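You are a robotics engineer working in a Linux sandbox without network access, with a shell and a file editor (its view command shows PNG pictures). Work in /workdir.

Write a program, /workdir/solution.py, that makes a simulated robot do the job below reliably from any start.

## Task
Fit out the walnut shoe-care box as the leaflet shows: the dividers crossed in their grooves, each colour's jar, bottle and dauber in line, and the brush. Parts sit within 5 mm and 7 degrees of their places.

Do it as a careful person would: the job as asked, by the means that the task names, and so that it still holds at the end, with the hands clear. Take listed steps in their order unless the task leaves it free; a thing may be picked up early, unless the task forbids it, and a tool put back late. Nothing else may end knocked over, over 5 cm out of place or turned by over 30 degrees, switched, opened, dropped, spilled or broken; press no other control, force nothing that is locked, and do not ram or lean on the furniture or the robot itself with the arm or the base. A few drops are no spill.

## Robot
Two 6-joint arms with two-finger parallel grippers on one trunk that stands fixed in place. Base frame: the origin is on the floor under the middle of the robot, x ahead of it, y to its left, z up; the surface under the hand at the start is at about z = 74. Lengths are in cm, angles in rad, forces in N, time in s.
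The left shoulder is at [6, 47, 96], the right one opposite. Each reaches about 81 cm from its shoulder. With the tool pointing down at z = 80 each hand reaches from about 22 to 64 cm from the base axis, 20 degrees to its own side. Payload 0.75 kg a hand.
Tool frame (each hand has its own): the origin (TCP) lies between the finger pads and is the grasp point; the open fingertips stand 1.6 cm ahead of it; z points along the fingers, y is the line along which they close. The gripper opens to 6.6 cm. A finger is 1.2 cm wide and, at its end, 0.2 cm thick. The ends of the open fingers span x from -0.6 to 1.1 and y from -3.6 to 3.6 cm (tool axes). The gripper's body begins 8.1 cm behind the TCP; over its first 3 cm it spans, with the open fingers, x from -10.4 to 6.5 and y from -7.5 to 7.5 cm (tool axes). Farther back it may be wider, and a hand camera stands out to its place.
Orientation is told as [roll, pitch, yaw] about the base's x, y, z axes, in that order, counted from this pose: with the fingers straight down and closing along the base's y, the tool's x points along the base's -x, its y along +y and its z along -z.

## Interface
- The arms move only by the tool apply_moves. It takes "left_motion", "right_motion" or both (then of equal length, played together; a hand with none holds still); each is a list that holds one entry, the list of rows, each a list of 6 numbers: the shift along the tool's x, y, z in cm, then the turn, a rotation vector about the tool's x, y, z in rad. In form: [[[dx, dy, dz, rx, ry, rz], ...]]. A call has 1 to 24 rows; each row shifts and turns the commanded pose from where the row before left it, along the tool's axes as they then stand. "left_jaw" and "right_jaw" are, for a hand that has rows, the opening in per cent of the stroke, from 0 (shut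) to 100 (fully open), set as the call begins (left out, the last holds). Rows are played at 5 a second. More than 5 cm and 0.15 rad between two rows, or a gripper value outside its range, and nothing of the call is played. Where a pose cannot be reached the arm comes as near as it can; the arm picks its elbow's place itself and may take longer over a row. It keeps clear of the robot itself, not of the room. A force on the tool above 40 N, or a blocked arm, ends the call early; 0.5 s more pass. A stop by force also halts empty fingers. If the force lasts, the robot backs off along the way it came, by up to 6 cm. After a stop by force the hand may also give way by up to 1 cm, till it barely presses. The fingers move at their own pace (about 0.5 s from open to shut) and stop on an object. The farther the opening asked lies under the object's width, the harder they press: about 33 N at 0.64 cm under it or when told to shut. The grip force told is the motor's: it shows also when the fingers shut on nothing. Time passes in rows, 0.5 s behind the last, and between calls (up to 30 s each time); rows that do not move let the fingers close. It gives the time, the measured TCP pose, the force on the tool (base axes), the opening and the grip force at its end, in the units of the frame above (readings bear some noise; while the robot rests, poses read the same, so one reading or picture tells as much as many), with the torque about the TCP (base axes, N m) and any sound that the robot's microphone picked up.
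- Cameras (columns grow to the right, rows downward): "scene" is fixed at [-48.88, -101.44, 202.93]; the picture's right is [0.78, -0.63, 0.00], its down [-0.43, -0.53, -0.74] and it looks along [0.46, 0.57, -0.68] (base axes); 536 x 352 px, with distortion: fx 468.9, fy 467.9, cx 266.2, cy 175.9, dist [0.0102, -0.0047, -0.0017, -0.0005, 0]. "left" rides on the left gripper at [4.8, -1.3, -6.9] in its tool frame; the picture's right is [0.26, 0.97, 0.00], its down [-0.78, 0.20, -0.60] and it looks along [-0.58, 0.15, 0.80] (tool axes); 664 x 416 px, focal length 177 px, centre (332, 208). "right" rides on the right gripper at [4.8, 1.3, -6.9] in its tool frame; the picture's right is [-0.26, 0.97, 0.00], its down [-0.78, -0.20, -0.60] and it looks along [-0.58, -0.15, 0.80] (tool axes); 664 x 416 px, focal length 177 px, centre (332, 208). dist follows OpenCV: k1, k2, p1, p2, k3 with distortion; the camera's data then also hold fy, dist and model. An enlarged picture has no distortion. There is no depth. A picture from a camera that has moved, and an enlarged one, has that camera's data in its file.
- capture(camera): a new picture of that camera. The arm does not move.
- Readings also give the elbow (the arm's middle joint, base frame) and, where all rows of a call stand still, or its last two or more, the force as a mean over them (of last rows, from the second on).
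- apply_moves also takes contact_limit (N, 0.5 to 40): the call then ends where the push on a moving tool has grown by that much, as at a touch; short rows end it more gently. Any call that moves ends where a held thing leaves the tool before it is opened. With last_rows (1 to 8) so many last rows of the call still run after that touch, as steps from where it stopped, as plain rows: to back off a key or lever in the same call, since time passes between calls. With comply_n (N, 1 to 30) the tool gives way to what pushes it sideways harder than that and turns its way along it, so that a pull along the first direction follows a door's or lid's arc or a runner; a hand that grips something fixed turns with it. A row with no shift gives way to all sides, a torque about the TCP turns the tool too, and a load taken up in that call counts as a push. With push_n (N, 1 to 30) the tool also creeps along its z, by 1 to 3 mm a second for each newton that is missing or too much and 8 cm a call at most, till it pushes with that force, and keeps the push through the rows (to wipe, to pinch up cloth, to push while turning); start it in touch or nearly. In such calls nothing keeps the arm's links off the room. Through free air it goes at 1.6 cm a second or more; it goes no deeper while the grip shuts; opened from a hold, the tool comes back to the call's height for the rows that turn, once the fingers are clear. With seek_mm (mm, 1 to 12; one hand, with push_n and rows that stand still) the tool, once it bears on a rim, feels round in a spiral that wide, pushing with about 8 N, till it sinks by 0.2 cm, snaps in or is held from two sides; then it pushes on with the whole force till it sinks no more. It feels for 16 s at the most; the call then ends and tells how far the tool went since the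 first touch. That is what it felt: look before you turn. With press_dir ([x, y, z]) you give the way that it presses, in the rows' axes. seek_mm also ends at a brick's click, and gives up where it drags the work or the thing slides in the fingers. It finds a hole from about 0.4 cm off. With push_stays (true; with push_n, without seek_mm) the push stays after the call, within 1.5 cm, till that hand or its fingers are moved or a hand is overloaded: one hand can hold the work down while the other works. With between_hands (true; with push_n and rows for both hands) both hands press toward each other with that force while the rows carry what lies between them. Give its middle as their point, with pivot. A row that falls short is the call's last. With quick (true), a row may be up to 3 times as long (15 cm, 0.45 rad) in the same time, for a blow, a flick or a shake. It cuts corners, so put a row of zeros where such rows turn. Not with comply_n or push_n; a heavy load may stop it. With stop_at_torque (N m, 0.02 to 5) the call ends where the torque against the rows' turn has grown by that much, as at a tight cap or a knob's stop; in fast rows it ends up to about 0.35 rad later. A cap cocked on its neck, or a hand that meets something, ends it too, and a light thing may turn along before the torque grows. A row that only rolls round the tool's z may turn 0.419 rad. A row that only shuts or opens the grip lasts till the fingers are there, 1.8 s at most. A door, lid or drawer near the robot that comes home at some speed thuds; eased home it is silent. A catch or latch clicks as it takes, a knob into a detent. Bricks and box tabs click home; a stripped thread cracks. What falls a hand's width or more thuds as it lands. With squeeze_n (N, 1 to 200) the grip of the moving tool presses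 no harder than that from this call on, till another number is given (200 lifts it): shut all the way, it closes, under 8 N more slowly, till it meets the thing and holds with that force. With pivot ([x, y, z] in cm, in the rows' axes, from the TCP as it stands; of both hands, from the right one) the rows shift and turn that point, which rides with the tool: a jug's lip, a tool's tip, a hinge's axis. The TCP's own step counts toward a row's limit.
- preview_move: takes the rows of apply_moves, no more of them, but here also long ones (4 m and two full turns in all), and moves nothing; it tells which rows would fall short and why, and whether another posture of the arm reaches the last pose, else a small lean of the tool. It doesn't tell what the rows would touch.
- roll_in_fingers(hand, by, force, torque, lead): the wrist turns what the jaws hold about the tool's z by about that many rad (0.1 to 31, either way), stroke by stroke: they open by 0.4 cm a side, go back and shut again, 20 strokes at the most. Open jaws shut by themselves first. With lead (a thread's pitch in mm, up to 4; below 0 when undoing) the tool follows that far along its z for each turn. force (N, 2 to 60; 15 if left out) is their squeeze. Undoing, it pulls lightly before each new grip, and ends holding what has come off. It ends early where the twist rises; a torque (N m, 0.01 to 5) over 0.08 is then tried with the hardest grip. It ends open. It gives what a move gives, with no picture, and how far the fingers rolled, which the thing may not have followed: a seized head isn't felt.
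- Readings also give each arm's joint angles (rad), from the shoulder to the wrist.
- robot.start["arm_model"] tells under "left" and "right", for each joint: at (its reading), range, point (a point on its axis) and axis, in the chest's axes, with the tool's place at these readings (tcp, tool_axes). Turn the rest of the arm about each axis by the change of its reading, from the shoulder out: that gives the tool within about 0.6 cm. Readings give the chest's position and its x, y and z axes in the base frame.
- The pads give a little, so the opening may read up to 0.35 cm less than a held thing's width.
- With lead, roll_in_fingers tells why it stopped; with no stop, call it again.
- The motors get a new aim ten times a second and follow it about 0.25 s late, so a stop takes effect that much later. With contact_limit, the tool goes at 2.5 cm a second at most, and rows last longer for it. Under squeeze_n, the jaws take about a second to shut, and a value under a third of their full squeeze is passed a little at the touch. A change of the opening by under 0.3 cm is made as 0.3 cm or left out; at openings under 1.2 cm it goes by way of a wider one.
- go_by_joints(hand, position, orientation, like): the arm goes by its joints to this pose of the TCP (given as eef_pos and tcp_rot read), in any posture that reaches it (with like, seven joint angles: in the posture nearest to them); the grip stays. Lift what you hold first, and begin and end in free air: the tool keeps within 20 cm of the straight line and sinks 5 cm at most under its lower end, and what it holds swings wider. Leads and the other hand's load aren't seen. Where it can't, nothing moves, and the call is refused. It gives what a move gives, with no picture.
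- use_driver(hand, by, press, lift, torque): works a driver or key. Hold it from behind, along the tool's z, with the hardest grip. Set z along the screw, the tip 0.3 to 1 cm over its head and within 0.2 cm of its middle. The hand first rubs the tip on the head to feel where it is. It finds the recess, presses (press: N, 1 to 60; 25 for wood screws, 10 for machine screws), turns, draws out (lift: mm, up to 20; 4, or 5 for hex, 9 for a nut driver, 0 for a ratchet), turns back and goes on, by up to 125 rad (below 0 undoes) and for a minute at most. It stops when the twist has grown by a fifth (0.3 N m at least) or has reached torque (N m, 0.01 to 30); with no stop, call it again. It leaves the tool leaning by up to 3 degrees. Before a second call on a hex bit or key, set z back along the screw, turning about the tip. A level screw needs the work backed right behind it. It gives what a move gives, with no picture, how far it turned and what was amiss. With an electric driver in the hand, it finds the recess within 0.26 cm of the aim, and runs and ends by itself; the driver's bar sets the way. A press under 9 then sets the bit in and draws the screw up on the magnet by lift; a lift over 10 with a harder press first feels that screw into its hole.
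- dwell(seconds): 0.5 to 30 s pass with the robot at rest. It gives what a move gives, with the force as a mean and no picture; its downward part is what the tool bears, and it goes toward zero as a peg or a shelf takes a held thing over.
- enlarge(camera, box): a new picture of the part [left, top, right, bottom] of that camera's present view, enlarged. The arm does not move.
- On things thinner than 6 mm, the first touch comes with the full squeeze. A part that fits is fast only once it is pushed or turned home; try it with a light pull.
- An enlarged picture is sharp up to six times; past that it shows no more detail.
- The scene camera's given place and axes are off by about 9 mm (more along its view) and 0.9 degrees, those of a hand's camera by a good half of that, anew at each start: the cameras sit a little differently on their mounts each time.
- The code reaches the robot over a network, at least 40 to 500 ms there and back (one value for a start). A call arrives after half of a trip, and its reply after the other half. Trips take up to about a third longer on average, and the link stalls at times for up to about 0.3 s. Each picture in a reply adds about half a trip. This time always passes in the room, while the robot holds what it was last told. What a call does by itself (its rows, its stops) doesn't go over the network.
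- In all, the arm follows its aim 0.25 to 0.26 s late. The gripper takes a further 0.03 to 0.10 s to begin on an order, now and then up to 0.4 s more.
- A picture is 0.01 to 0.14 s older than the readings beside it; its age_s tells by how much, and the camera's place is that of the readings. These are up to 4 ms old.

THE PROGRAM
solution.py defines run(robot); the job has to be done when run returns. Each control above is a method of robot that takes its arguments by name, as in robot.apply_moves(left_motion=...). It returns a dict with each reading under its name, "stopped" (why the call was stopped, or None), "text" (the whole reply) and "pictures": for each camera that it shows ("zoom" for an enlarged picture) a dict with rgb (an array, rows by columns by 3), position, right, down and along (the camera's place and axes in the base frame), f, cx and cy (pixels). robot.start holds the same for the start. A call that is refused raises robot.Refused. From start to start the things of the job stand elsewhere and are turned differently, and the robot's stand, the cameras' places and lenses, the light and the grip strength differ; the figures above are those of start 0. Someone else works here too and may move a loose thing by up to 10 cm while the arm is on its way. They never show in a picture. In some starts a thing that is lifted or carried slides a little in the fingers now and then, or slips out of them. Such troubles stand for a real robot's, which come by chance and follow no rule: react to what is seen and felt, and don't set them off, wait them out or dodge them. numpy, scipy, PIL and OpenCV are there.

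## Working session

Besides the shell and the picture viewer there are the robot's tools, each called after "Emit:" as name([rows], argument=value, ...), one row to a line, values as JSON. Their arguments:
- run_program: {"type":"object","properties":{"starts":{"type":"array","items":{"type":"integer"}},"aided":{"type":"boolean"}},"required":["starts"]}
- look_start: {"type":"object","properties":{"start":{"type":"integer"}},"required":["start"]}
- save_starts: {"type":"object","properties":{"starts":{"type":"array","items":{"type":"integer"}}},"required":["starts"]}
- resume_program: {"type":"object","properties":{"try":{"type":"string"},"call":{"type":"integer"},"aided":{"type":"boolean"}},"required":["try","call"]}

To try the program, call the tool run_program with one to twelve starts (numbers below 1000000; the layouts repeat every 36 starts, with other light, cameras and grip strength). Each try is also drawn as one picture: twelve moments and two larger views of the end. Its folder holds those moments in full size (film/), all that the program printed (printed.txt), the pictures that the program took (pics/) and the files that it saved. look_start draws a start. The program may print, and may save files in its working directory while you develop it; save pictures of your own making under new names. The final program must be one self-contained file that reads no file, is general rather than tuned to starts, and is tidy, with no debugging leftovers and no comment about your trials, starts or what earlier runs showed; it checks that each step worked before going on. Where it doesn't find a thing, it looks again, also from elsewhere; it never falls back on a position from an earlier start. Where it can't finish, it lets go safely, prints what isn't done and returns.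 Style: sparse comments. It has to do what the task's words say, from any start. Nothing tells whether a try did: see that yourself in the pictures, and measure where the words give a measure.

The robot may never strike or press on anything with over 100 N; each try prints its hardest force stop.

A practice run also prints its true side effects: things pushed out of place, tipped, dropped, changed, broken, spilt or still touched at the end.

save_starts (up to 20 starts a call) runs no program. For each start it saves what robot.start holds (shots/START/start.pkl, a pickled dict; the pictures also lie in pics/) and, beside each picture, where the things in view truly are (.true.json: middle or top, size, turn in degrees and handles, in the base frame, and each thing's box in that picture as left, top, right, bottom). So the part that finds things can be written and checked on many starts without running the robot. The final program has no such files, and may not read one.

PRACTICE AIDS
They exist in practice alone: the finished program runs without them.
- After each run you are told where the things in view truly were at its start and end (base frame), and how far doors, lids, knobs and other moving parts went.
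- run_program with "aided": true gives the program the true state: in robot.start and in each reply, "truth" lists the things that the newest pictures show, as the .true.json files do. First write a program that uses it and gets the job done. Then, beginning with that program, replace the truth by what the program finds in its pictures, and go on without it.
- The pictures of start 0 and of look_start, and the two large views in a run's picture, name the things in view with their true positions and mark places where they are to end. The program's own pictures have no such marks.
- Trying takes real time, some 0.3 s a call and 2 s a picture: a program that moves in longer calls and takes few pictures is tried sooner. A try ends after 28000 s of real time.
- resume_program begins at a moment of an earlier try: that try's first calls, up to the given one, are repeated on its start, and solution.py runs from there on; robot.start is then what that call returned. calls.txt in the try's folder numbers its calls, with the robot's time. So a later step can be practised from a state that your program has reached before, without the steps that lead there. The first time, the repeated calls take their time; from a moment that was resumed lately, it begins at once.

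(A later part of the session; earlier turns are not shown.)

```bash
cd /workdir && cat src/e_world.py
```

```text
# ---------------------------------------------------------------- what is where

CONTACT = np.array([PAD, 0, 0.9])
HALF_TURN = planar(0, 0, 0, np.pi)


def ring(radius, z, n=6):
    return [(radius * math.cos(a), radius * math.sin(a), z) for a in np.arange(n) * 2 * np.pi / n]


def grid(*axes):
    return list(itertools.product(*axes))


def stand(*sizes):
    s = Shape()
    s.blocks = [((-x / 2, -y / 2, 0), (x / 2, y / 2, z)) for x, y, z in sizes]
    return s


class Rest:
    """A way to lie, with its middle over the origin, and by how much its tilt is unsure."""

    def __init__(self, kind, roll, pitch, height):
        R = turn([0, pitch, 0]) @ turn([roll, 0, 0])
        upright = roll == pitch == 0
        lowest = ((kind.balls[:, :3] - kind.middle) @ R[2] - kind.balls[:, 3]).min()
        self.T = pose((0, 0, height - lowest), R) @ pose(-kind.middle)
        self.probes = kind.probes if upright else kind.bulk
        self.boxed = height >= FLOOR
        self.tilt = 0.15 if (roll + abs(pitch)) % (np.pi / 2) or height == RIM else 0.0 if upright else 0.04
        self.yaws = [0] if upright and kind.round else np.arange(0, np.pi * (2 - upright), (0.8 if upright else 1.4) / kind.size.max())


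class Grips:
    """Grasps that close on one width, as tool poses in the part's frame, and how awkward each is.

    A way is x and z of the spot, the tool's cant about x, its lean, and how far its tips pass the spot."""

    def __init__(self, shape, width, ways, steepest=np.pi, slack=1.7):
        ways = np.array(ways)
        poses = np.array([pose((x, 0, z), turn([cant, 0, 0])) @ tool_pose((0, 0, 0), 0, lean) @ pose((-PAD, 0, past - TIP))
                          for x, z, cant, lean, past in ways])
        balls = np.vstack([gripper_balls(side, width) for side in (1, -1)])
        clear = (shape.distance(carry(poses, balls[:, :3])) - 1.25 * balls[:, 3])[:, balls[:, 3] > 0.4].min(1) > -0.2
        x, _, cant, lean, _ = ways[clear].T
        skew = np.abs(np.sin(2 * cant))
        self.width, self.gape, self.poses, self.slant = width, min(OPEN, width + slack), poses[clear], 0.25 + skew.max() / 2
        self.awkward = 0.04 * x * x + 0.5 * (lean < -0.1) + 3 * (lean > steepest) + 3 * (skew > 0.1) + 2 * skew


class Kind:
    """A sort of part. Probes are (material, weight, points): inside it, or with a weight below 0 beside it.

    The probes fit a part that stands, the bulk fits it any way up. The grips seat it; the spare ones only pass it on."""

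    def __init__(self, name, shape, probes, bulk, size, grips, spare, base=0.0, rack=None, sure=1.3):
        self.name, self.shape, self.probes, self.bulk, self.size = name, shape, probes, bulk, np.array(size)
        self.grips, self.spare, self.rack, self.sure = Grips(shape, *grips), Grips(shape, *spare), rack, sure
        self.round, self.flat = size[0] == size[1], size[1] < 1
        self.middle = np.array([0, 0, size[2] / 2])
        r = size[1] / 2
        self.balls = np.array([(x, 0, z, r) for x in np.linspace(r - size[0] / 2, size[0] / 2 - r, 1 if self.round else 9)
                               for z in np.linspace(r, size[2] - r, 4 if self.round else 2)])
        self.turns = np.array([planar(0, 0, 0, a) for a in np.arange(0, 2 * np.pi, np.pi / (12 if self.round else 1))])
        tilts = grid([0], (0, 0.5, 1.0, np.pi / 2)) if self.round else grid((0, 0.75, np.pi / 2), (0, -3 / size[0], 3 / size[0]))
        self.rests = [Rest(self, 0, 0, base)] + [Rest(self, roll, pitch, height) for roll, pitch in tilts for height in (0, FLOOR, RIM)]


LEANS = np.radians(np.r_[-64:-40:4, -40:40:8, 40:65:4])
SIDELONG = np.radians([-120, -105, -90, -75, -60, 60, 75, 90, 105, 120])
ACROSS = grid((-np.pi / 2, np.pi / 2), np.radians(np.arange(-40, 41, 10)))
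BOX, GRIPPER = box_shape(), gripper_shape()
BOX_PROBES = [("felt", 0.3, grid((-3.5, -1, 1.5), (-5, 0, 5, 10), [1]) + grid((-4, 0, 4), [-11.9], [1])),
              ("walnut", 0.7, grid((-7.1, 5.2, 7.1), np.arange(-8, 15, 3.1), [4]) + grid((-5, -1, 3), (-14.6, -9, 14.6), [4])),
              ("walnut", -0.3, grid((-9.5, 9.5), (-10, 0, 10), [4.5]) + grid((-4, 4), (-17, 17), [4.5]))]


def divider(long):
    half = 11.65 if long else 5.85
    xs = [x for x in np.arange(0.7 - half, half - 0.5, (half - 0.7) / (7 if long else 4)) if not long or abs((x + 2.9) % 5.8 - 2.9) > 0.6]
    ends = (-half - 1, half + 1)
    probes = [("pine top", 1, grid(xs, [0], [3.4])), ("pine top", -0.8, grid(xs, (-0.9, 0.9), [3.4])), ("pine top", -0.2, grid(ends, [0], [3.4]))]
    bulk = [("pine", 1, grid(xs, [0], (0.7, 2.7))), ("pine", -0.6, grid(xs, [0], (-0.9, 4.3))), ("pine", -0.3, grid(ends, [0], (0.7, 2.7)))]
    grips = 0.6, grid((-8.7, -2.9, 2.9, 8.7) if long else (-2.9, 2.9), [2.75], [0], LEANS, [0.7])
    spots = (-9.8, -3.5, 3.5, 9.8) if long else (-4.8, -3.5, 3.5, 4.8)
    spare = 3.4, [(x, 1.7, cant, lean, 0.2 - abs(math.tan(lean)) / 2) for x in spots for cant, lean in ACROSS], np.pi, 1.0
    return Kind("long divider" if long else "short divider", divider_shape(long), probes, bulk, (2 * half, 0.6, 3.4), grips, spare,
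                0.8, stand((1.16 * half + 2, 2.0, 2.0), (1.16 * half + 2.7, 4.9, 0.8)), 1.2)


def jar(c):
    probes = [(c + " top", 0.7, ring(1.5, 5.3) + ring(0.6, 5.3, 3)), (c + " top", -0.7, ring(3, 5.3)), (c, 0.3, ring(1.2, 3.8))]
    bulk = [(c, 0.8, ring(1.3, 3.8) + ring(1.3, 4.8)), (c, 0.2, ring(1.3, 0.5)), (c, -0.7, ring(3.3, 4.6) + ring(1, 6.7))]
    grips, spare = (4.1, grid([0], [4.75], [0], LEANS, [0.7])), (4.6, grid([0], [1.3], [0], SIDELONG, [0.7]))
    return Kind(c + " jar", jar_shape(c), probes, bulk, (4.6, 4.6, 5.3), grips, spare)


def bottle(c):
    probes = [("white top", 0.6, ring(0.7, 8.4)), ("white top", -0.6, ring(1.9, 8.4)), (c, 0.6, ring(1.8, 4.8)), (c, -0.3, ring(3.8, 4))]
    bulk = [("white", 0.4, ring(0.5, 7.7)), ("white", -0.3, ring(2.1, 7.7)), (c, 0.7, ring(1.2, 5.0) + ring(1.2, 0.5, 3)), (c, -0.4, ring(3.5, 5))]
    grips, spare = (2.3, grid([0], [7.45], [0], LEANS, [0.7])), (4.5, grid([0], [3.0], [0], SIDELONG, [0.7]))
    return Kind(c + " bottle", bottle_shape(c), probes, bulk, (4.5, 4.5, 8.4), grips, spare, sure=1.25)


def dauber(c):
    m, band = c.replace("black", "dark"), ("brass", 0.3, [(0, 0, 7.7)])
    probes = [(m, 0.7, ring(0.6, 9.6)), (m, 0.4, grid([0], [0], (4.4, 5.2, 6, 6.8))), band, (m, -1, ring(1.7, 5.2) + ring(2, 9.6))]
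    bulk = [(m, 0.4, ring(0.5, 9.3)), (m, 0.5, grid([0], [0], np.arange(1, 7))), band, (m, -1, ring(1.6, 2) + ring(1.6, 5) + ring(2.1, 9.3))]
    grips, spare = (2.1, grid([0], [9.3], [0], LEANS, [0.7]), 0.66), (1.1, grid([0], (2.2, 5.4), [0], SIDELONG, [0.5]))
    return Kind(c + " dauber", dauber_shape(c), probes, bulk, (2.2, 2.2, 10.4), grips, spare, 0.6, stand((4.2, 4.2, 3.0)), 1.1)


def brush():
    xs = np.linspace(-5.2, 5.2, 6)
    beside = grid((-4, 0, 4), (-2.9, 2.9), [4.8]) + grid((-7.4, 7.4), (-0.8, 0.8), [4.8])
    probes = [("beech top", 1, grid(xs, (-1, 1), [4.8])), ("beech top", -0.8, beside)]
    bulk = [("beech", 0.7, grid(xs, (-1, 1), [4.1])), ("black", 0.3, grid(xs, [0], [1.4])), ("beech", -0.6, beside + grid(xs, [0], [6.2]))]
    spots = -2.5, 0, 2.5
    grips = 4.0, grid(spots, [4.25], [0], LEANS, [0.7]) + grid(spots, [3.95], (-0.55, -0.35, 0.35, 0.55), LEANS, [0.7])
    spare = 5.0, [(x, 2.5, cant, lean, 0.7) for x in (-3, 3) for cant, lean in ACROSS]
    return Kind("brush", brush_shape(), probes, bulk, (12.8, 4.0, 5.0), grips, spare)


LONG, SHORT, BRUSH = divider(True), divider(False), brush()
JARS, BOTTLES, DAUBERS = ([make(c) for c in COLOURS] for make in (jar, bottle, dauber))


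def finger_hulls(arm, angles, opening):
    return [carry(arm.camera(angles) @ inv(arm.mount), finger_hull(side, opening)) for side in (1, -1)]


class Shot(View):
    """A hand camera's picture, colour-balanced; its pose follows the arm's calibration."""

    def __init__(self, arm, picture, angles, opening):
        super().__init__(picture, arm.camera(angles), finger_hulls(arm, angles, opening))
        colour = self.table_colour(arm.cast, 0.07)
        if colour is not None:
            arm.level = 0.3 * arm.level + 0.7 * colour.mean()
        self.balance(arm.level * arm.cast * TABLE_COLOUR / TABLE_COLOUR.mean())
        self.arm, self.angles = arm, angles
        self.refresh()

    def refresh(self):
        self.camera, self.tool = self.arm.camera(self.angles), self.arm.true_pose(self.angles)


def learn_camera(arm, takes):
    """Finds the camera's colour cast, and its place beside the fingers, from (picture, angles, opening)."""
    mount = arm.mount
    views = [View(picture, arm.camera(angles), finger_hulls(arm, angles, opening)) for picture, angles, opening in takes]
    colours = [c for c in (view.table_colour(1, 0.3) for view in views) if c is not None] or [TABLE_COLOUR]
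    arm.cast = np.median([c / c.mean() for c in colours], 0) * TABLE_COLOUR.mean() / TABLE_COLOUR
    arm.level = np.median([c.mean() for c in colours])
    sights = []
    for picture, _, opening in takes[:5]:
        view = View(picture, mount)
        view.balance(arm.level * arm.cast * TABLE_COLOUR / TABLE_COLOUR.mean())
        sights += [(view, finger_shape(side, opening), np.eye(4)) for side in (1, -1)]
    found = max((fit(sights, loose((0, 0, 0), (0.4, 0.4, 0.8), 0, mount[:3, :3])) for _ in range(2)), key=lambda f: f.score)
    arm.mount = inv(found.motion) @ mount if found.score > 0.4 else mount


class Calibration:
    """A Kalman filter over both arms' errors and the box's place, fed by every picture of the box."""

    ARM = [0.02, 0.012, 0.012, 0.04, 0.03, 0.04, 0.08, 0.08, 0.1, 0.009, 0.009, 0.009]
    JITTER = np.array([0.5, 0.6, 0.8, 2.0, 2.0, 1.5]) / 1000

    def __init__(self, arms):
        self.arms = arms
        self.place = np.zeros(3)
        self.covariance = np.diag(np.r_[self.ARM, self.ARM, 1, 1, 1] ** 2)

    @property
    def box(self):
        return planar(self.place[0], self.place[1], TABLE, self.place[2])

    def put_box(self, T, shift=1.2, yaw=0.06):
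        self.place = np.array([T[0, 3], T[1, 3], heading(T[:3, 0])])
        self.covariance[24:] = self.covariance[:, 24:] = 0
        self.unsettle(shift, yaw)

    def unsettle(self, shift, yaw):
        self.covariance[24:, 24:] += np.diag([shift, shift, yaw]) ** 2

    def expect(self, shot):
        """How the box seems to move in a shot with each unknown, and with the joints' play."""
        shot.refresh()
        centre, first = shot.tool[:3, 3], 12 * self.arms.index(shot.arm)
        slopes = np.zeros((6, 27))
        for k in range(12):
            D = shot.camera @ inv(shot.arm.camera(shot.angles, shot.arm.error + 1e-4 * np.eye(12)[k]))
            slopes[:, first + k] = np.r_[carry(D, centre) - centre, turn_of(D[:3, :3])] / 1e-4
        slopes[0, 24] = slopes[1, 25] = 1
        slopes[:, 26] = np.r_[np.cross(UP, centre - self.box[:3, 3]), UP]
        play = slopes[:, first:first + 6] * self.JITTER
        return centre, slopes, play @ play.T + np.diag([0.03] * 3 + [0.0015] * 3) ** 2

    def freedom(self, shot):
        centre, slopes, noise = self.expect(shot)
        return Freedom(centre, np.linalg.cholesky(slopes @ self.covariance @ slopes.T + 4 * noise))

    def update(self, shot, freedom, found):
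        centre, slopes, noise = self.expect(shot)
        seen = np.r_[carry(found.motion, centre) - centre, turn_of(found.motion[:3, :3])]
        evidence = np.linalg.inv(found.information - 0.999 * np.eye(6))
        S = slopes @ self.covariance @ slopes.T + noise + 6 * freedom.basis @ evidence @ freedom.basis.T
        S = S * max(1, seen @ np.linalg.solve(S, seen) / 16)
        gain = self.covariance @ slopes.T @ np.linalg.inv(S)
        change = gain @ seen
        self.covariance = self.covariance - gain @ S @ gain.T
        for k, arm in enumerate(self.arms):
            arm.error = arm.error + change[12 * k:12 * k + 12]
        self.place = self.place + change[24:]
        shot.refresh()


class Chart:
    """Several views, laid over level planes, in which parts are sought by their probes."""

    def __init__(self, views, low=(18, -62), high=(86, 62), cell=0.3):
        self.views, self.cell = views, cell
        xs, ys = (np.arange(a, b, cell) for a, b in zip(low, high))
        self.floor = np.stack(np.meshgrid(xs, ys, [TABLE], indexing="ij"), -1)[:, :, 0].astype(np.float32)
        self.steep, self.maps = [np.uint8(view.free * np.maximum(-view.rays()[..., 2], 0) ** 3) for view in views], {}

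    def lay(self, view, image, z):
        """A view's image, laid over the level z."""
        plane = np.array([(0, self.cell, 0), (self.cell, 0, 0), self.floor[0, 0] + z * UP - view.eye]).T
        lens = np.array([(view.f, 0, view.centre[0]), (0, view.f, view.centre[1]), (0, 0, 1)])
        flags = cv2.INTER_LINEAR | cv2.WARP_INVERSE_MAP
        return cv2.warpPerspective(image, lens @ view.camera[:3, :3].T @ plane, self.floor.shape[1::-1], flags=flags) / np.float32(255)

    def layers(self, material, z):
        """From each view, the material's likeness over the level z, and the weight that it has there."""
        for view, steep in zip(self.views, self.steep):
            over = view.eye[2] - TABLE - z
            if over > 2:
                yield self.lay(view, view.likeness(material), z), self.lay(view, steep, z) * np.float32(900 / over ** 2)

    def map(self, material, z):
        z = round(z * 2.5) / 2.5
        if (material, z) not in self.maps:
            total, weights = np.zeros(self.floor.shape[:2], np.float32), 0.03
            for likeness, weight in self.layers(material, z):
                total, weights = total + likeness * weight, weights + weight
            self.maps[material, z] = total / weights
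        return self.maps[material, z]

    def rate(self, probes, T):
        total = 0.0
        for material, weight, points in probes:
            for x, y, z in carry(T, points) - self.floor[0, 0]:
                i, j = np.clip(np.rint([x / self.cell, y / self.cell]), 0, np.array(self.floor.shape[:2]) - 1).astype(int)
                total += weight / len(points) * self.map(material, max(z, 0))[i, j] if z > -0.4 else 0
        return total

    def peaks(self, probes, rest, yaws, count, allowed=True):
        """The likeliest poses of a thing that rests as given, turned by any of the yaws."""
        best, which = np.full(self.floor.shape[:2], -9, np.float32), np.zeros(self.floor.shape[:2])
        rows, cols = best.shape
        for yaw in yaws:
            score = np.zeros_like(best)
            for material, weight, points in probes:
                for x, y, z in carry(planar(0, 0, 0, yaw) @ rest, points):
                    i, j = round(x / self.cell), round(y / self.cell)
                    if z > 0 and abs(i) < rows and abs(j) < cols:
                        part = self.map(material, z)[max(i, 0):rows + min(i, 0), max(j, 0):cols + min(j, 0)]
                        score[max(-i, 0):rows + min(-i, 0), max(-j, 0):cols + min(-j, 0)] += np.float32(weight / len(points)) * part
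            which[score > best] = yaw
            best = np.maximum(best, score)
        best = np.where(allowed, best, np.float32(-9))
        cv2.rectangle(best, (0, 0), (cols - 1, rows - 1), -9, int(6 / self.cell))
        found = []
        for _ in range(count):
            i, j = np.unravel_index(best.argmax(), best.shape)
            found.append((float(best[i, j]), planar(*self.floor[i, j], which[i, j]) @ rest))
            cv2.circle(best, (int(j), int(i)), int(2 / self.cell), -9, -1)
        return found


class Ground:
    """The bare table, and how high the unknown things on it can be: no view passes through them."""

    def __init__(self, chart, box):
        self.floor, self.cell, self.front = chart.floor, chart.cell, None
        self.bare = cv2.distanceTransform((chart.map("table", 0) > 0.6).astype(np.uint8), cv2.DIST_L2, 3) * self.cell
        self.relief, solid = np.zeros(self.bare.shape, np.float32), self.floor[..., 0] > box[0, 3] - 18
        for z in np.arange(0, 17, 1.6):
            solid &= sum((weight > 0.1) * likeness ** 2 for likeness, weight in chart.layers("table", z)) < 0.7
            self.relief[solid] = z + 1.6
        self.relief = cv2.morphologyEx(self.relief, cv2.MORPH_OPEN, np.ones((9, 9)))
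        leaflet = (self.floor[..., 0] - box[0, 3] - 19) / 0.55
        self.relief = np.clip(np.maximum(self.relief, leaflet), 0, 28).astype(np.float32)

    def explain(self, things):
        self.front = min(T[0, 3] for _, T in things)
        for shape, T in things:
            X = carry(inv(T), self.floor)
            beyond = (np.abs(X - shape.centre)[..., :2] - shape.extent[:2]).max(-1)
            self.relief[beyond < 2.5] = 0
            self.bare = np.minimum(self.bare, beyond - 1)
        self.relief = cv2.dilate(self.relief, np.ones((7, 7)))

    def cells(self, X):
        return tuple(np.clip(np.rint((X[:, :2] - self.floor[0, 0, :2]) / self.cell), 0, np.array(self.bare.shape) - 1).astype(int).T)

    def bears(self, poses, balls):
        """Tells for each pose whether bare table lies under the balls, no nearer to its edge than the parts stood."""
        X = carry(poses, balls[:, :3])
        bare = self.bare[self.cells(X.reshape(-1, 3))].reshape(len(poses), -1)
        return ((bare > 0.7 * balls[:, 3]) & (X[..., 0] > self.front - 1)).all(1)

    def height(self, X):
        return self.relief[self.cells(X)]
```

```bash
cd /workdir && cat src/f_bench.py
```

```text
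# ---------------------------------------------------------------- the bench as the pictures show it

SURVEY = [((33, 8, 100), -10, 10), ((52, 8, 99), -25, 22), ((44, 14, 100), -65, 15),
          ((54, 36, 99), -45, 5), ((44, 30, 99), 15, 12), ((30, 30, 101), 0, 0)]
SEARCHES = 5
STOCK = [LONG] + [SHORT] * 3 + BOTTLES + JARS + DAUBERS + [BRUSH]


class Part:
    """A part's pose is kept in the box's frame while it is in the box, and is None while it is held or lost."""

    def __init__(self, kind):
        self.kind, self.T, self.boxed, self.seat = kind, None, False, None
        self.home, self.last = None, np.array([45.0, 0.0, TABLE])
        self.searches, self.vain = SEARCHES, []  # where it was reached for in vain

    def doubt(self, T, fading):
        away = np.linalg.norm(np.array([self.last] + self.vain) - carry(T, self.kind.middle), axis=1)
        return fading * min(away[0], 25) + 0.08 * (away[1:] < 3.5).sum()


class Bench:
    def __init__(self, robot):
        self.arms = [Arm(robot, hand) for hand in HANDS]
        self.calibration = Calibration(self.arms)
        self.parts, self.racks = [Part(kind) for kind in STOCK], []
        self.ground = self.busy = None
        self.first = []  # the survey's pictures
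        self.just_found = False

    @property
    def box(self):
        return self.calibration.box

    def where(self, part):
        return self.box @ part.T if part.boxed else part.T

    def put(self, part, T):
        local = inv(self.box) @ T
        part.boxed = bool((np.abs(carry(local, part.kind.middle)[:2]) < (7.6, 15.05)).all())
        part.T, part.last = local if part.boxed else T, carry(T, part.kind.middle)
        part.home = part.last if part.home is None else part.home

    def things(self, without=None):
        """Shapes and poses of all that is known to stand on the table."""
        parts = [(p.kind.shape, self.where(p)) for p in self.parts if p.T is not None and p is not without]
        return parts + self.racks + ([(BOX, self.box)] if self.calibration.place.any() else [])

    def room(self, poses, balls, without=None, more=()):
        """For each pose, the balls' least distance from known things, and their depth in what may be a thing."""
        X = carry(poses, balls[:, :3]).reshape(-1, 3)
        radii = np.tile(balls[:, 3], len(X) // len(balls))
        free = X[:, 2] - TABLE
        for shape, T in self.things(without) + list(more):
            local = carry(inv(T), X)
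            near = np.flatnonzero((np.abs(local - shape.centre) < shape.extent + 3 + radii[:, None]).all(1))
            free[near] = np.minimum(free[near], shape.distance(local[near]))
        depth = (self.ground.height(X) if self.ground else 12) + TABLE + radii - X[:, 2]
        return (free - radii).reshape(-1, len(balls)).min(1), np.maximum(depth.reshape(-1, len(balls)).max(1), 0)

    def other(self, arm):
        return self.arms[arm is self.arms[0]]

    def company(self, arm):
        """The other hand and its load, as things."""
        other = self.other(arm)
        return [(GRIPPER, other.tool), (other.held[0].kind.shape, other.load)] if other.held else []

    def travel(self, arm, goal):
        """Takes the arm to the goal's angles, as low over everything as is safe."""
        balls, start = arm.balls, arm.now
        line = arm.true_pose(np.linspace(start, goal, 2 + int(np.abs(goal - start).max() / 0.04)))
        heights, routes = line[:, 2, 3].copy(), []
        apart = np.linalg.norm(line[:, None, :2, 3] - line[[0, -1], :2, 3], axis=2)
        excused = np.maximum(self.room(line[[0, -1]], balls)[1] - 0.4 * apart, 0).max(1)
        for rise in np.arange(0, 22, 1.5):
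            line[:, 2, 3] = np.maximum(heights, min(heights[0], heights[-1]) + rise)
            path = arm.angles(line)[0]
            free, depth = self.room(arm.true_pose(path), balls, more=self.company(arm))
            lack = np.maximum(np.minimum(0.6 + 0.5 * apart.min(1), 3.0 if arm.held else 1.8) - free, 0).max()
            routes.append((30 * lack + 2 * np.maximum(depth - excused, 0).max() + rise, rise, path, line[:, 2, 3] - heights))
            if routes[-1][0] == rise:
                break
        _, _, path, raised = min(routes, key=lambda route: route[:2])
        if raised[0] > 1:
            arm.glide(arm.true_pose(path[0]), 3.0)
        if raised[-1] > 1:
            arm.follow(path[1:])
            arm.glide(arm.true_pose(goal), 3.0)
        else:
            arm.follow(np.vstack([path[1:], goal]))

    def park(self, arm):
        goal = arm.angles(tool_pose((30, 42 * arm.side, 106), -0.2 * arm.side, 0.1))[0]
        if np.abs(arm.now - goal).max() > 0.15:
            self.travel(arm, goal)

    def call(self, arm):
        """Clears the table for this arm."""
        self.busy = self.other(arm)
        self.park(self.busy)
        self.busy = arm

    def shoot(self, arm):
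        return Shot(arm, *arm.capture())

    def vantage(self, arm, target, distance, tried=(), along=None):
        """Angles from which the camera sees the target well, unlike those tried or along a line, and what they cost."""
        radial = heading(target - arm.links.shoulder)
        choices = itertools.product(np.radians(np.arange(-90, 91, 18)), np.radians(np.arange(-10, 51, 12)), (-0.8, 0, 0.8), (0, 5))
        T = np.array([tool_pose(target, radial + a, lean, roll) @ pose((-2.5, 0, -distance - more)) for a, lean, roll, more in choices])
        c, cost = arm.angles(T)[0], arm.strain(T) + 0.1 * (np.linalg.norm(T[:, :3, 3] - target, axis=1) - distance)
        free, depth = self.room(T, gripper_balls(arm.side, OPEN), more=self.company(arm))
        cost += 10 * np.maximum(2.8 - free, 0) + 4 * depth
        eyes = (T @ arm.mount)[:, :3, 3]
        if along is not None:
            cost += 4 * np.maximum(0.6 - np.abs(unit(eyes - target) @ along), 0)
        for shape, where in self.things() + self.company(arm):
            back = inv(where)
            if shape.distance(carry(back, target)[None])[0] > 0.2:
                cost += 1.5 * shape.hides(np.tile(carry(back, target), (len(T), 1)), carry(back, eyes))
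        for other in tried:
            cost += 4 * np.exp(-((c - other) ** 2).sum(1) / 0.8)
        return c[cost.argmin()], cost.min()

    def view(self, target, distance, shots=(), arms=None):
        """A picture of the target from a new side, by the arm that takes it most easily."""
        offers = []
        for arm in arms or self.arms:
            goal, cost = self.vantage(arm, np.array(target), distance, [s.angles for s in shots if s.arm is arm])
            offers.append((cost + (arm is not self.busy) + 99 * bool(arm.held), arm, goal))
        _, arm, goal = min(offers, key=lambda offer: offer[0])
        self.call(arm)
        arm.jaw = arm.jaw if arm.held else OPEN
        self.travel(arm, goal)
        return self.shoot(arm)

    def watch(self, arm, target):
        """A picture by the free hand, which sees from the side how this one holds its part."""
        other = self.other(arm)
        self.travel(other, self.vantage(other, target, 13, along=arm.tool[:3, 1])[0])
        return self.shoot(other)

    def anchor(self, shot):
        """Ties a picture to the box, if it shows it."""
        appears = self.check_box(shot)
        shot.camera = self.box @ inv(appears) @ shot.camera
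        return shot

    def blockers(self, shot, without=None):
        held = shot.arm.held
        own = [(held[0].kind.shape, shot.tool @ inv(held[1]))] if held and held[0] is not without else []
        return self.things(without) + own + self.company(shot.arm)

    def box_share(self, shot):
        return shot.sees(carry(self.box, grid((-7, 0, 7), (-14, -7, 0, 7, 14), [RIM]))).mean()

    def see_box(self, shot):
        """Refines the calibration by a picture. Gives the box's pose as it appears there, and whether the picture speaks against it."""
        if not self.box_share(shot):
            return None, False
        blockers = [(shape, T) for shape, T in self.blockers(shot) if shape is not BOX]
        freedom = self.calibration.freedom(shot)
        found = fit([(shot, BOX, self.box)], freedom, blockers)
        print("   box fit", round(found.score, 2), round(found.weakest, 2), found.count, gap(self.box, found.motion @ self.box).round(3))  # dbg
        if found.weakest < 0.37 or found.count < 40:
            return None, found.count > 40 and found.weakest < (0.33 if found.count > 100 else 0.2)
        appears = inv(shot.camera) @ found.motion @ self.box
        self.calibration.update(shot, freedom, found)
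        return shot.camera @ appears, False

    def check_box(self, shot):
        """The box's pose as a picture shows it, or as it is known where the picture can't tell."""
        appears, denied = self.see_box(shot)
        if denied and not self.just_found:
            raise BoxMoved("the box isn't where it was")
        return self.box if appears is None else appears

    def find_box(self, shots):
        chart = Chart(shots, (10, -46), (86, 44), 0.6)
        self.calibration.put_box(chart.peaks(BOX_PROBES, np.eye(4), np.radians(np.arange(0, 360, 8)), 1)[0][1])
        rough, guesses = self.box, []
        shots = sorted(shots, key=lambda s: -self.box_share(s) / np.linalg.norm(s.eye - rough[:3, 3]) ** 0.5)
        for flip, along in itertools.product((np.eye(4), HALF_TURN), (-3, 3)):
            T = rough @ pose((0, along, 0)) @ flip
            fits = [fit([(s, BOX, T)], loose(rough[:3, 3], (1.5, 2, 1), (0.03, 0.03, 0.08))) for s in shots[:3]]
            guesses.append((np.mean([f.score for f in fits]), max(fits, key=lambda f: f.score).motion @ T))
        self.calibration.put_box(max(guesses, key=lambda guess: guess[0])[1], 1.5)
        return sum(self.see_box(s)[0] is not None for s in shots if self.box_share(s) > 0.3) > 1

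    def plain(self, part, T, shot):
        """The share of a part at T that a picture would show."""
        size = part.kind.size
        X = carry(T, grid(*[(-a / 2.5, a / 2.5) for a in size[:2]], size[2] * np.array([0.4, 1])))
        seen = shot.sees(X)
        for shape, where in self.blockers(shot, part):
            seen &= ~shape.hides(carry(inv(where), X), carry(inv(where), shot.eye))
        return seen.mean()

    def measure(self, part, T, shots, shift=0.4, tilt=0.0):
        """Fits a part, near T, to the pictures that show it best."""
        kind = part.kind
        worth = [self.plain(part, T, shot) ** 2 / np.linalg.norm(shot.eye - T[:3, 3]) for shot in shots]
        best = [shots[k] for n, k in enumerate(np.argsort(worth)[:-5:-1]) if n == 0 or worth[k] > 0.005]
        upright = T[2, 2] > 0.99
        turns = (tilt * (not (kind.flat and upright and tilt < 0.1)), tilt, 0 if kind.round and upright else shift / 8 + tilt)
        freedom = loose(carry(T, kind.middle), (shift, shift, 0.12 + 4 * tilt), turns, turn([0, 0, heading(T[:3, 0])]))
        found = fit([(shot, kind.shape, T) for shot in best], freedom, self.things(part))
        return found.score * min(1, found.count / 25), found.motion @ T

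    def measure_either(self, part, T, shots, shift, tilt):
        """As measure, but a divider that doesn't stand is also tried with its edges swapped."""
        flips = [np.eye(4)] + [about(part.kind.middle, (np.pi, 0, 0))] * bool(part.kind.flat and T[2, 2] < 0.9)
        return max((self.measure(part, T @ flip, shots, shift, tilt) for flip in flips), key=lambda found: found[0])

    def crowded(self, part, T):
        X = carry(T, part.kind.balls[:, :3])
        things = [(shape, where) for shape, where in self.things(part) if shape is not part.kind.rack]
        return any((shape.distance(carry(inv(where), X)) < 0.7 * (shape is part.kind.shape)).mean() > 0.25 for shape, where in things)

    def sighting(self, part, T, chart, probes, shift, tilt):
        """Fits a part near T and rates it by colours and edges. What looked the same in the first pictures is a fixture."""
        kind, likely = part.kind, chart.rate(probes, T)
        score, T = self.measure_either(part, T, chart.views, shift, tilt)
        if score < 0.25 or self.crowded(part, T):
            return 0, T
        sunk = max(TABLE - carry(T, kind.balls[:, :3])[:, 2].min(), 0)
        rating = max(likely, chart.rate(probes, T)) + 1.5 * score - sunk - tilt * kind.flat
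        homes = [other.home for other in self.parts if other.kind is kind]
        if rating > 0.8 and self.first and all(home is not None and np.linalg.norm(carry(T, kind.middle) - home) > 2 for home in homes):
            rating -= 1.5 * max(self.measure(part, T, self.first, 0.15, 0.02)[0] - 0.25, 0)
        return rating, T

    def find(self, part, chart, demand=0.0, fading=0.0):
        """Looks for a part all over a chart. With fading, a sighting counts for less the farther it is from the last."""
        kind, guesses = part.kind, []
        rests = kind.rests[:1] if part.home is None else kind.rests
        beyond = (np.abs(carry(inv(self.box), chart.floor)[..., :2]) - (7.6, 15.05)).max(-1)
        for rest in rests:
            allowed = beyond < kind.size.max() / 4 if rest.boxed else beyond > 0
            peaks = chart.peaks(rest.probes, rest.T, rest.yaws, 2 if rest.tilt else 14 if kind is SHORT else 5, allowed)
            guesses += [(likely - rest.tilt - part.doubt(T, fading), rest, T) for likely, T in peaks if likely > 0.3 and not self.crowded(part, T)]
        guesses = sorted(guesses, key=lambda guess: -guess[0])[:3 + len(rests) // 2]
        found = [self.sighting(part, T, chart, rest.probes, 0.4 + 2 * rest.tilt, rest.tilt) for _, rest, T in guesses]
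        if not found:
            return False
        rating, T = max(found, key=lambda sighting: sighting[0] - part.doubt(sighting[1], fading))
        if len(rests) > 1 and kind.round and rating < kind.sure + 0.3:
            head = kind.size[2] - 1.2
            for tilt, azimuth in grid((0.45, 0.9, 1.35), np.arange(10) * np.pi / 5):
                askew = pose(carry(T, head * UP), turn([0, 0, azimuth]) @ turn([0, tilt, 0])) @ pose(-head * UP)
                found.append(self.sighting(part, askew, chart, kind.bulk, 0.9, 0.2))
        rating, T = max(((rating - part.doubt(T, fading), T) for rating, T in found), key=lambda sighting: sighting[0])
        print("   find", kind.name, len(rests), round(rating, 2), 0, np.r_[carry(T, kind.middle), T[2, :3]].round(2))  # dbg
        if rating > kind.sure + demand:
            self.put(part, T)
        elif not fading:
            part.last = carry(T, kind.middle)
        return part.T is not None

    def locate(self, part):
        """Looks for a part around where it was last, from more and more sides, then all over the table."""
        part.T, part.seat, shots = None, None, []
        demand = (0.2 if part.home is None else 0.45) - 0.06 * (SEARCHES - part.searches)
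        part.searches -= 1
        centre = np.r_[part.last[:2], TABLE + 3]
        for reach in (0, 0, 0, 0, 9, 9, 9):
            angle = 2.1 * len(shots)
            shots.append(self.anchor(self.view(centre + reach * np.array([math.cos(angle), math.sin(angle), 0]), 22, shots)))
            chart = Chart(shots, centre[:2] - 21 - reach, centre[:2] + 21 + reach)
            if len(shots) > 2 and self.find(part, chart, demand - 0.075 * len(shots), 0.01):
                return True
        part.vain += [part.last] if part.home is None else []
        return self.find(part, Chart(shots + self.look_round()))

    def roll_call(self, shot, but=None):
        """Notes as lost the loose parts that a picture should show plainly and doesn't; tells whether all are there."""
        complete = True
        for part in self.parts:
            if part.T is not None and part.seat is None and part is not but:
                T = self.where(part)
                near = np.linalg.norm(carry(T, part.kind.middle) - shot.eye) < 22
                if near and self.plain(part, T, shot) > 0.7 and self.measure(part, T, [shot], 0.3)[0] < 0.12:
                    print("   MISSING", part.kind.name, self.measure(part, T, [shot], 0.3)[0])  # dbg
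                    part.T, complete = None, False
        return complete

    def relocate_box(self):
        centre, shots = self.box[:3, 3] + 3 * UP, []
        for _ in range(3):
            shots.append(self.view(centre, 26, shots))
        self.just_found = self.find_box(shots) or self.find_box(self.look_round())
        return self.just_found

    def look_round(self):
        shots = []
        for arm in self.arms:
            if arm.held:
                continue
            self.call(arm)
            arm.jaw, takes = OPEN, []
            for (x, y, z), azimuth, lean in SURVEY:
                self.travel(arm, arm.angles(tool_pose((x, y * arm.side, z), math.radians(azimuth) * arm.side, math.radians(lean)))[0])
                takes.append(arm.capture())
            if self.ground is None:
                learn_camera(arm, takes)
            shots += [Shot(arm, *take) for take in takes]
        return shots

    def survey(self):
        shots = self.look_round()
        found = self.find_box(shots)
        for arm in self.arms[::-1]:
            near = []
            for offset in ((0, 0, 3), (0, 0, 3), (0, 0, 3), (10, 14 * arm.side, 3)):
                near.append(self.view(self.box[:3, 3] + offset, 20, near, [arm]))
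                if self.box_share(near[-1]) > 0.3:
                    found = self.see_box(near[-1])[0] is not None
            shots += near
        if not found and not self.relocate_box():
            return False
        for shot in shots:
            shot.refresh()
        chart = Chart(shots)
        self.ground = Ground(chart, self.box)
        for part in self.parts:
            self.find(part, chart)
        self.racks = [(p.kind.rack, shifted(p.T, (0, 0, TABLE - p.T[2, 3]))) for p in self.parts if p.T is not None and p.kind.rack]
        self.ground.explain(self.things())
        self.first = shots
        return True
```

```bash
cd /workdir && cat src/g_plan.py src/h_job.py | head -330
```

```text
# ---------------------------------------------------------------- planning

LIFT, STAGE = 4.4, 9.0  # how far a part is raised after a pick, and from how far a hand comes to take one over
HANDOVER = 12.0


class Seat:
    """A place for a part, in the box's frame if it lies in the box."""

    def __init__(self, kind, T, boxed=True):
        self.kind, self.T, self.boxed = kind, T, boxed

    def offset(self, T):
        """How far a part's middle lies from its place, and by what angle it is turned out of it."""
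        D = inv(self.T) @ T
        angle = math.atan2(np.linalg.norm(D[:2, 2]), D[2, 2])
        if not self.kind.round:
            angle = math.hypot(angle, math.atan2(D[1, 0], abs(D[0, 0])))
        return np.linalg.norm(carry(D, self.kind.middle) - self.kind.middle), angle

    def holds(self, T):
        shift, angle = self.offset(T)
        return shift < (0.42 if self.kind.size[1] > 3 else 0.32) and angle < 0.1


STEPS = [[Seat(LONG, planar(*CROSS, FLOOR, np.pi / 2))],
         [Seat(SHORT, planar(CROSS[0], y, FLOOR, 0)) for y in GROOVES],
         [Seat(kind, pose((JAR_ROW, y, FLOOR))) for kind, y in zip(JARS, COLUMNS)],
         [Seat(kind, pose((BOTTLE_ROW, y, FLOOR))) for kind, y in zip(BOTTLES, COLUMNS)],
         [Seat(kind, pose((HOLE_ROW, y, FLOOR))) for kind, y in zip(DAUBERS, COLUMNS)],
         [Seat(BRUSH, pose((0, BAY, FLOOR)))]]


class Leg:
    """One pick and one placing: the arm, its grasp in the part's frame, and the part's turns at both ends."""

    def __init__(self, cost=np.inf, part=None, seat=None, arm=None, grips=None, grasp=None, turns=None):
        self.cost, self.part, self.seat, self.arm, self.grips, self.grasp, self.turns = cost, part, seat, arm, grips, grasp, turns
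        self.relay = False


def cheapest(legs):
    return min(legs, key=lambda leg: leg.cost, default=Leg())


class Planner:
    """Chooses arms and grasps. A part gets to its seat at once, by way of a station, or from hand to hand."""

    def __init__(self, bench):
        self.bench, self.known = bench, {}
        self.failures, self.misses = [], collections.Counter()

    def costs(self, arm, part, T, grips, grasp=None, more=()):
        """The cost of holding the part at T, for each of its turns and grasps."""
        tools = T @ part.kind.turns[:, None] @ (grips.poses if grasp is None else grasp)
        cost = 0.7 * arm.strain(tools) + 0.3 * arm.strain(shifted(tools, LIFT * UP)) + 1.5 * (1 + tools[..., 2, 2])
        cost[(np.abs(tools[..., 2, 1]) > grips.slant) | (tools[..., 2, 2] > -0.4 + 0.2 * (grasp is not None))] = np.inf
        fair = np.isfinite(cost)
        if fair.any():
            balls = gripper_balls(arm.side, grips.gape)
            body = balls[:, 3] > 1.5
            balls[~body, 3] *= 1 if grips is part.kind.grips else 0.5
            fingers, depth = self.bench.room(tools[fair], balls[~body], part, more)
            rest, deeper = self.bench.room(tools[fair], balls[body], part, more)
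            cost[fair] += (8 * np.maximum(0.5 - fingers, 0) ** 2 + 2 * np.maximum(1.5 - rest, 0) ** 2 + 0.15 * np.maximum(depth, deeper)
                           + np.where((fingers < -0.15) | (rest < 0.1), np.inf, 0))
            for hand, tool in self.failures:
                if hand == arm.hand:
                    cost[fair] += 1.5 * np.exp(-((tools[fair] - tool) ** 2 * (20, 20, 20, 1)).sum((1, 2)) / 4)
        return cost

    def options(self, arm, part, T):
        key = arm.hand, id(part), T.tobytes()
            self.known[key] = self.costs(arm, part, T, part.kind.grips)

    def leg(self, part, source, seat):
        kind, legs = part.kind, []
        for arm in self.bench.arms:
            pick, place = self.options(arm, part, source), self.options(arm, part, self.bench.where(seat))
            cost = pick.min(0) + place.min(0) + kind.grips.awkward + 3 * self.misses[arm, seat]
            g = cost.argmin()
            legs.append(Leg(cost[g], part, seat, arm, kind.grips, kind.grips.poses[g], kind.turns[[pick[:, g].argmin(), place[:, g].argmin()]]))
        return cheapest(legs)

    def lift(self, part):
        """The leg that takes up a part by a spare grasp, for the other hand."""
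        kind, legs = part.kind, []
        for arm in self.bench.arms:
            cost = self.costs(arm, part, self.bench.where(part), kind.spare) + kind.spare.awkward + HANDOVER
            t, g = np.unravel_index(cost.argmin(), cost.shape)
            legs.append(Leg(cost[t, g], part, None, arm, kind.spare, kind.spare.poses[g], kind.turns[[t]]))
        return cheapest(legs)

    def stations(self, part):
        """Free places where the part can wait for another grasp."""
        bench, kind = self.bench, part.kind
        seats = STEPS[4] if kind in DAUBERS else STEPS[2] + STEPS[3] if kind.round else []
        seats = [s for s in seats if not bench.crowded(part, bench.where(s))]
        if kind in DAUBERS:
            return seats
        yaws = [0] if kind.round else np.arange(6) * np.pi / 6
        spots = np.array([planar(x, y, TABLE, yaw) for x, y, yaw in grid(np.arange(bench.ground.front, 60, 3.0), np.arange(-27, 28, 3.0), yaws)])
        spots = spots[bench.ground.bears(spots, kind.balls) & (bench.room(shifted(spots, 2 * UP), kind.balls, part)[0] > 1.5)]
        reach = np.max([np.linalg.norm(spots[:, :3, 3] - arm.links.shoulder, axis=1) for arm in bench.arms], 0)
        return seats + [Seat(kind, T, False) for T in spots[np.argsort(reach, kind="stable")][:8 if kind.round else 30]]

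    def by_way_of(self, part, station, goals):
        """What it costs to stop at a station, and to go on from there."""
        toll = 2.5 if part.kind in JARS + BOTTLES else 4.0
        return toll + cheapest(self.leg(part, self.bench.where(station), seat) for seat in goals).cost

    def plan(self, part, seat, direct=True):
        """The first leg of the easiest way to the seat."""
        source = self.bench.where(part)
        best = self.leg(part, source, seat) if direct else Leg()
        for station in self.stations(part) if best.cost > 4 else ():
            first = self.leg(part, source, station)
            if station is not seat and first.cost + 2.5 < best.cost:
                first.cost, first.relay = first.cost + self.by_way_of(part, station, [seat]), True
                best = cheapest([best, first])
        return cheapest([best, self.lift(part)]) if direct and best.cost > HANDOVER else best

    def onward(self, arm, seat):
        """The leg that takes the held part, as it sits in the fingers, to a seat."""
        part, grasp = arm.held
        cost = self.costs(arm, part, self.bench.where(seat), arm.grips, grasp)[:, 0] + 3 * self.misses[arm, seat]
        return Leg(cost.min(), part, seat, arm, arm.grips, grasp, part.kind.turns[[0, cost.argmin()]])

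    def meeting_poses(self, giver):
        """Poses of the held part between the arms, with what they cost the giver."""
        bench, (part, grasp) = self.bench, giver.held
        angles = grid(-giver.side * np.radians(np.arange(0, 121, 20)), np.radians(np.arange(0, 91, 15)), np.radians(np.arange(0, 360, 20)))
        tools = np.array([tool_pose((0, 0, 0), *a) for a in angles])
        tools = shifted(tools, -carry(tools @ inv(grasp), [part.kind.middle])[:, 0])
        tools = np.concatenate([shifted(tools, point) for point in grid((32, 40), [0], (TABLE + 15, TABLE + 22))])
        cost = giver.strain(tools) + giver.strain(backed(tools, 6)) + np.maximum(0.3 + giver.side * tools[:, 1, 2], 0) * 10
        tools, cost = tools[cost < 3], cost[cost < 3]
        free, depth = bench.room(tools, giver.balls)
        return tools @ inv(grasp), cost + 2 * np.maximum(3 - free, 0) + depth + 0.03 * (tools[:, 2, 3] - TABLE)

    def handover(self, giver, grips, onward):
        """The leg in which the other hand takes the held part in the air, given what each of its grasps costs from then on."""
        bench, (part, grasp), taker = self.bench, giver.held, self.bench.other(giver)
        places, base = self.meeting_poses(giver)
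        theirs, mine = gripper_balls(giver.side, giver.opening + 1.2), gripper_balls(taker.side, grips.gape)
        points, legs = carry(np.array([grasp, backed(grasp, 3)]), theirs[:, :3]), []
        for g, turned in grid(np.flatnonzero(np.isfinite(onward)), part.kind.turns[::1 + part.kind.round]):
            tool = turned @ grips.poses[g]
            own = carry(np.array([backed(tool, d) for d in (0, 2, 5)]), mine[:, :3])
            space = (np.linalg.norm(own[:, :, None, None] - points, axis=-1) - mine[:, 3, None, None] - theirs[:, 3]).min(axis=(0, 2, 3))
            tight = 3 * np.maximum(np.where(mine[:, 3] > 1.5, 2.5, 1.2) - space, 0).max() ** 2
            if space.min() > 0.4 and len(places):
                tools = places @ tool
                cost = base + taker.strain(tools) + taker.strain(backed(tools, STAGE)) + np.maximum(0.3 + taker.side * tools[:, 1, 2], 0) * 10
                few = np.argsort(cost)[:6]
                free, depth = bench.room(tools[few], mine)
                cost = cost[few] + 2 * np.maximum(3 - free, 0) + depth + onward[g] + grips.awkward[g] + tight
                legs.append(Leg(cost.min(), part, Seat(part.kind, places[few[cost.argmin()]], False), taker, grips, grips.poses[g], [turned]))
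        return cheapest(legs)

    def go_on(self, arm, goals, due):
        """The next leg for a held part. Its goals may be taken now only if they are due."""
        self.known, part, taker = {}, arm.held[0], self.bench.other(arm)
        kind, direct = part.kind, goals if due else []
        stops = [(seat, 0.0) for seat in direct] + [(s, self.by_way_of(part, s, goals)) for s in self.stations(part) if s not in direct]
        best = Leg()
        for seat, later in stops if arm.grips is kind.grips else ():
            leg = self.onward(arm, seat)
            leg.cost, leg.relay = leg.cost + min(later, 40), seat not in direct
            best = cheapest([best, leg])
        if best.cost > 25 and stops:
            onward = np.min([self.options(taker, part, self.bench.where(seat)).min(0) + later for seat, later in stops], 0)
            best = cheapest([best, self.handover(arm, kind.grips, onward + HANDOVER)])
        return best if best.cost < 60 else self.handover(arm, kind.spare, np.zeros(len(kind.spare.poses)))

    def bars(self, seats, part):
        """Tells whether filling the seats would put a loose part out of the hands' reach."""
        bench, grips = self.bench, part.kind.grips
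        if part.T is None or part.seat:
            return False
        coming = [(seat.kind.shape, bench.where(seat)) for seat in seats]
        now, later = (np.min([self.costs(arm, part, bench.where(part), grips, more=more) + grips.awkward for arm in bench.arms])
                      for more in ((), coming))
        return later > now + 2

    def next_leg(self, seats):
        """Among the open seats of a step, those whose parts have to change hands come first."""
        self.known = {}
        brush = self.bench.parts[-1]
        if seats[0].kind in DAUBERS and self.bars(seats, brush):
            leg = self.plan(brush, STEPS[-1][0], direct=False)
            if np.isfinite(leg.cost):
                return leg
        legs = [self.plan(part, seat) for seat in seats for part in self.bench.parts
                if part.kind is seat.kind and part.T is not None and part.seat is None]
        legs = [leg for leg in legs if np.isfinite(leg.cost)]
        waiting = [leg for leg in legs if leg.part.boxed]
        relays = [leg for leg in legs if leg.relay]
        if seats[0].kind is SHORT or not legs:
            return min(waiting or legs, key=lambda leg: leg.cost, default=None)
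        return max(waiting or relays or legs, key=lambda leg: leg.cost)


# ---------------------------------------------------------------- the job

def skew(grasp):
    """How far the fingers are canted against the faces of a brush or a divider."""
    return abs(grasp[1, 1] * grasp[2, 1])


class Job:
    def __init__(self, robot):
        self.bench = Bench(robot)
        self.planner = Planner(self.bench)
        self.checked, self.detours = [], 0

    def close_on(self, arm, leg, goal):
        arm.grip(0)
        print("   opening", arm.opening, gap(arm.tool, goal).round(3))  # dbg
        if not -0.45 < arm.opening - leg.grips.width < 0.25 + skew(leg.grasp):
            self.planner.failures.append((arm.hand, goal))
            raise Mishap("the fingers missed the %s" % leg.part.kind.name)

    def pick(self, leg):
        bench, arm, part, kind = self.bench, leg.arm, leg.part, leg.part.kind
        bench.call(arm)
        arm.jaw, self.detours = OPEN, 0
        T = bench.where(part) @ leg.turns[0]
        tip = carry(T @ leg.grasp, (PAD, 0, TIP))[2]
        above = max(1.0, (carry(T, kind.balls[:, :3])[:, 2] + kind.balls[:, 3]).max() - tip) + 0.6
        bench.travel(arm, arm.angles(shifted(T @ leg.grasp, (above + 2.5) * UP))[0])
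        shot = bench.shoot(arm)
        bench.check_box(shot)
        T = bench.where(part) @ leg.turns[0]
        score, seen = bench.measure_either(part, T, [shot], 0.3, 0.0 if T[2, 2] > 0.999 else 0.03)
        print("  pick", kind.name, arm.hand, "score", round(score, 2), "off", gap(T, seen).round(2), "lean", round(math.degrees(math.asin(leg.grasp[0, 2]))), "cost", round(leg.cost, 1), "relay" * leg.relay, "spare" * (leg.seat is None))  # dbg
        if score < 0.27:
            part.T = None
            raise Mishap("the %s isn't where it was" % kind.name)
        bench.put(part, seen)
        if not bench.roll_call(shot, part) or seen[:3, 2] @ T[:3, 2] < 0.9:
            raise Mishap("something has moved")
        goal = seen @ leg.grasp
        arm.jaw = min(OPEN, leg.grips.gape + 2.5 * skew(leg.grasp))
        goal = shifted(goal, max(0, TABLE + 0.05 - carry(goal, arm.balls[:, :3])[:, 2].min()) * UP)
        arm.glide(shifted(goal, above * UP))
        arm.settle(goal, CONTACT, 0.15)
        arm.descend(goal, CONTACT)
        grasp = inv(seen) @ arm.tool
        print("   down", gap(arm.tool, goal).round(3))  # dbg
        self.close_on(arm, leg, goal)
        grasp = grasp @ pose((0, carry(inv(grasp), carry(leg.grasp, CONTACT))[1], 0))
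        arm.held, arm.grips = (part, grasp), leg.grips
        part.T, part.searches, part.vain = None, SEARCHES, []
        arm.glide(shifted(arm.tool, LIFT * UP), 1.2, False)
        self.see_held(arm, bench.shoot(arm), trim=False)

    def hand_over(self, giver, leg):
        bench, taker, part = self.bench, leg.arm, leg.part
        bench.call(giver)
        bench.travel(giver, giver.angles(leg.seat.T @ giver.held[1])[0])
        self.see_held(giver, bench.shoot(giver))
        T = giver.load @ leg.turns[0]
        taker.jaw, bench.busy = OPEN, taker
        bench.travel(taker, taker.angles(backed(T @ leg.grasp, STAGE))[0])
        try:
            taker.jaw = leg.grips.gape
            for distance in (4.5, 2.0):
                taker.glide(backed(T @ leg.grasp, distance), 1.5)
                score, seen = bench.measure_either(part, T, [bench.shoot(taker)], 0.35, 0.03)
                print("  take", part.kind.name, taker.hand, "score", round(score, 2), "off", gap(T, seen).round(2), "cost", round(leg.cost, 1))  # dbg
                if score < 0.25 or seen[:3, 2] @ T[:3, 2] < 0.9:
                    giver.held = part, giver.held[1] if score < 0.25 else inv(seen) @ giver.tool
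                    raise Mishap("the %s isn't held as it seemed" % part.kind.name)
                T = seen
            taker.glide(T @ leg.grasp, 1.0)
            taker.settle(T @ leg.grasp, CONTACT)
            self.close_on(taker, leg, T @ leg.grasp)
        except Mishap:
            taker.grip(leg.grips.gape)
            taker.glide(backed(taker.tool, STAGE), 1.5, False)
            raise
        taker.held, taker.grips, giver.held = (part, leg.grasp), leg.grips, None
        giver.grip(min(OPEN, giver.opening + 1.2))
        giver.glide(backed(giver.tool, 6), 1.5, False)
        bench.call(taker)
        self.see_held(taker, bench.shoot(taker))

    def see_held(self, arm, shot, trim=True):
        """Measures how the part sits in the fingers, by a picture of either hand. Without trim, only a real slide counts."""
        (part, grasp), tool, T, own = arm.held, arm.tool, arm.load, shot.arm is arm
        cant = 0.15 * skew(grasp) * (not part.kind.round)
        blockers, fits = self.bench.things() + [(GRIPPER, tool)] * (not own), []
        for scale in (1, 4):
            shifts, turns = (0.2 * scale, 0.05, 0.2 * scale), (0.015 + cant * scale, 0.04 * scale, 0.012)
            if not own:
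                shifts, turns = (0.12, 0, 0.12), (0, 0.04 * scale, 0)
            freedom = loose(carry(tool, CONTACT), shifts, turns, tool[:3, :3])
            fits.append(fit([(shot, part.kind.shape, T)], freedom, blockers))
        slid = fits[1].score > fits[0].score + 0.05
        found = fits[int(slid)]
        print("   lifted" if not trim else "   held" if own else "   watched", [round(float(f.score), 2) for f in fits], found.count, gap(inv(tool) @ T, inv(tool) @ found.motion @ T).round(3))  # dbg
        if found.score > 0.2 and (trim or slid):
            arm.held = part, inv(found.motion @ T) @ tool

    def aim(self, leg, depth, watched):
        """Looks at the seat and at the part in the fingers, and hovers just over the seat. Gives the tool's pose that seats the part."""
        bench, arm = self.bench, leg.arm
        for _ in range(4):
            if watched:
                side = bench.watch(arm, arm.load[:3, 3] + UP)
                box_there = bench.check_box(side)
            shot = bench.shoot(arm)
            self.see_held(arm, shot)
            box = bench.check_box(shot)
            if watched:
                side.camera = box @ inv(box_there) @ side.camera
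                self.see_held(arm, side)
            if not bench.roll_call(shot) and not leg.seat.boxed:
                raise Mishap("something has moved")
            goal = (box @ leg.seat.T if leg.seat.boxed else leg.seat.T) @ leg.turns[1] @ arm.held[1]
            if np.linalg.norm(gap(arm.tool, goal)[3:]) < 0.1:
                arm.glide(shifted(goal, (depth + 0.5) * UP), 1.0)
                return goal
            self.approach(leg, depth)
        raise Mishap("the %s doesn't stay put in the fingers" % leg.part.kind.name)
```

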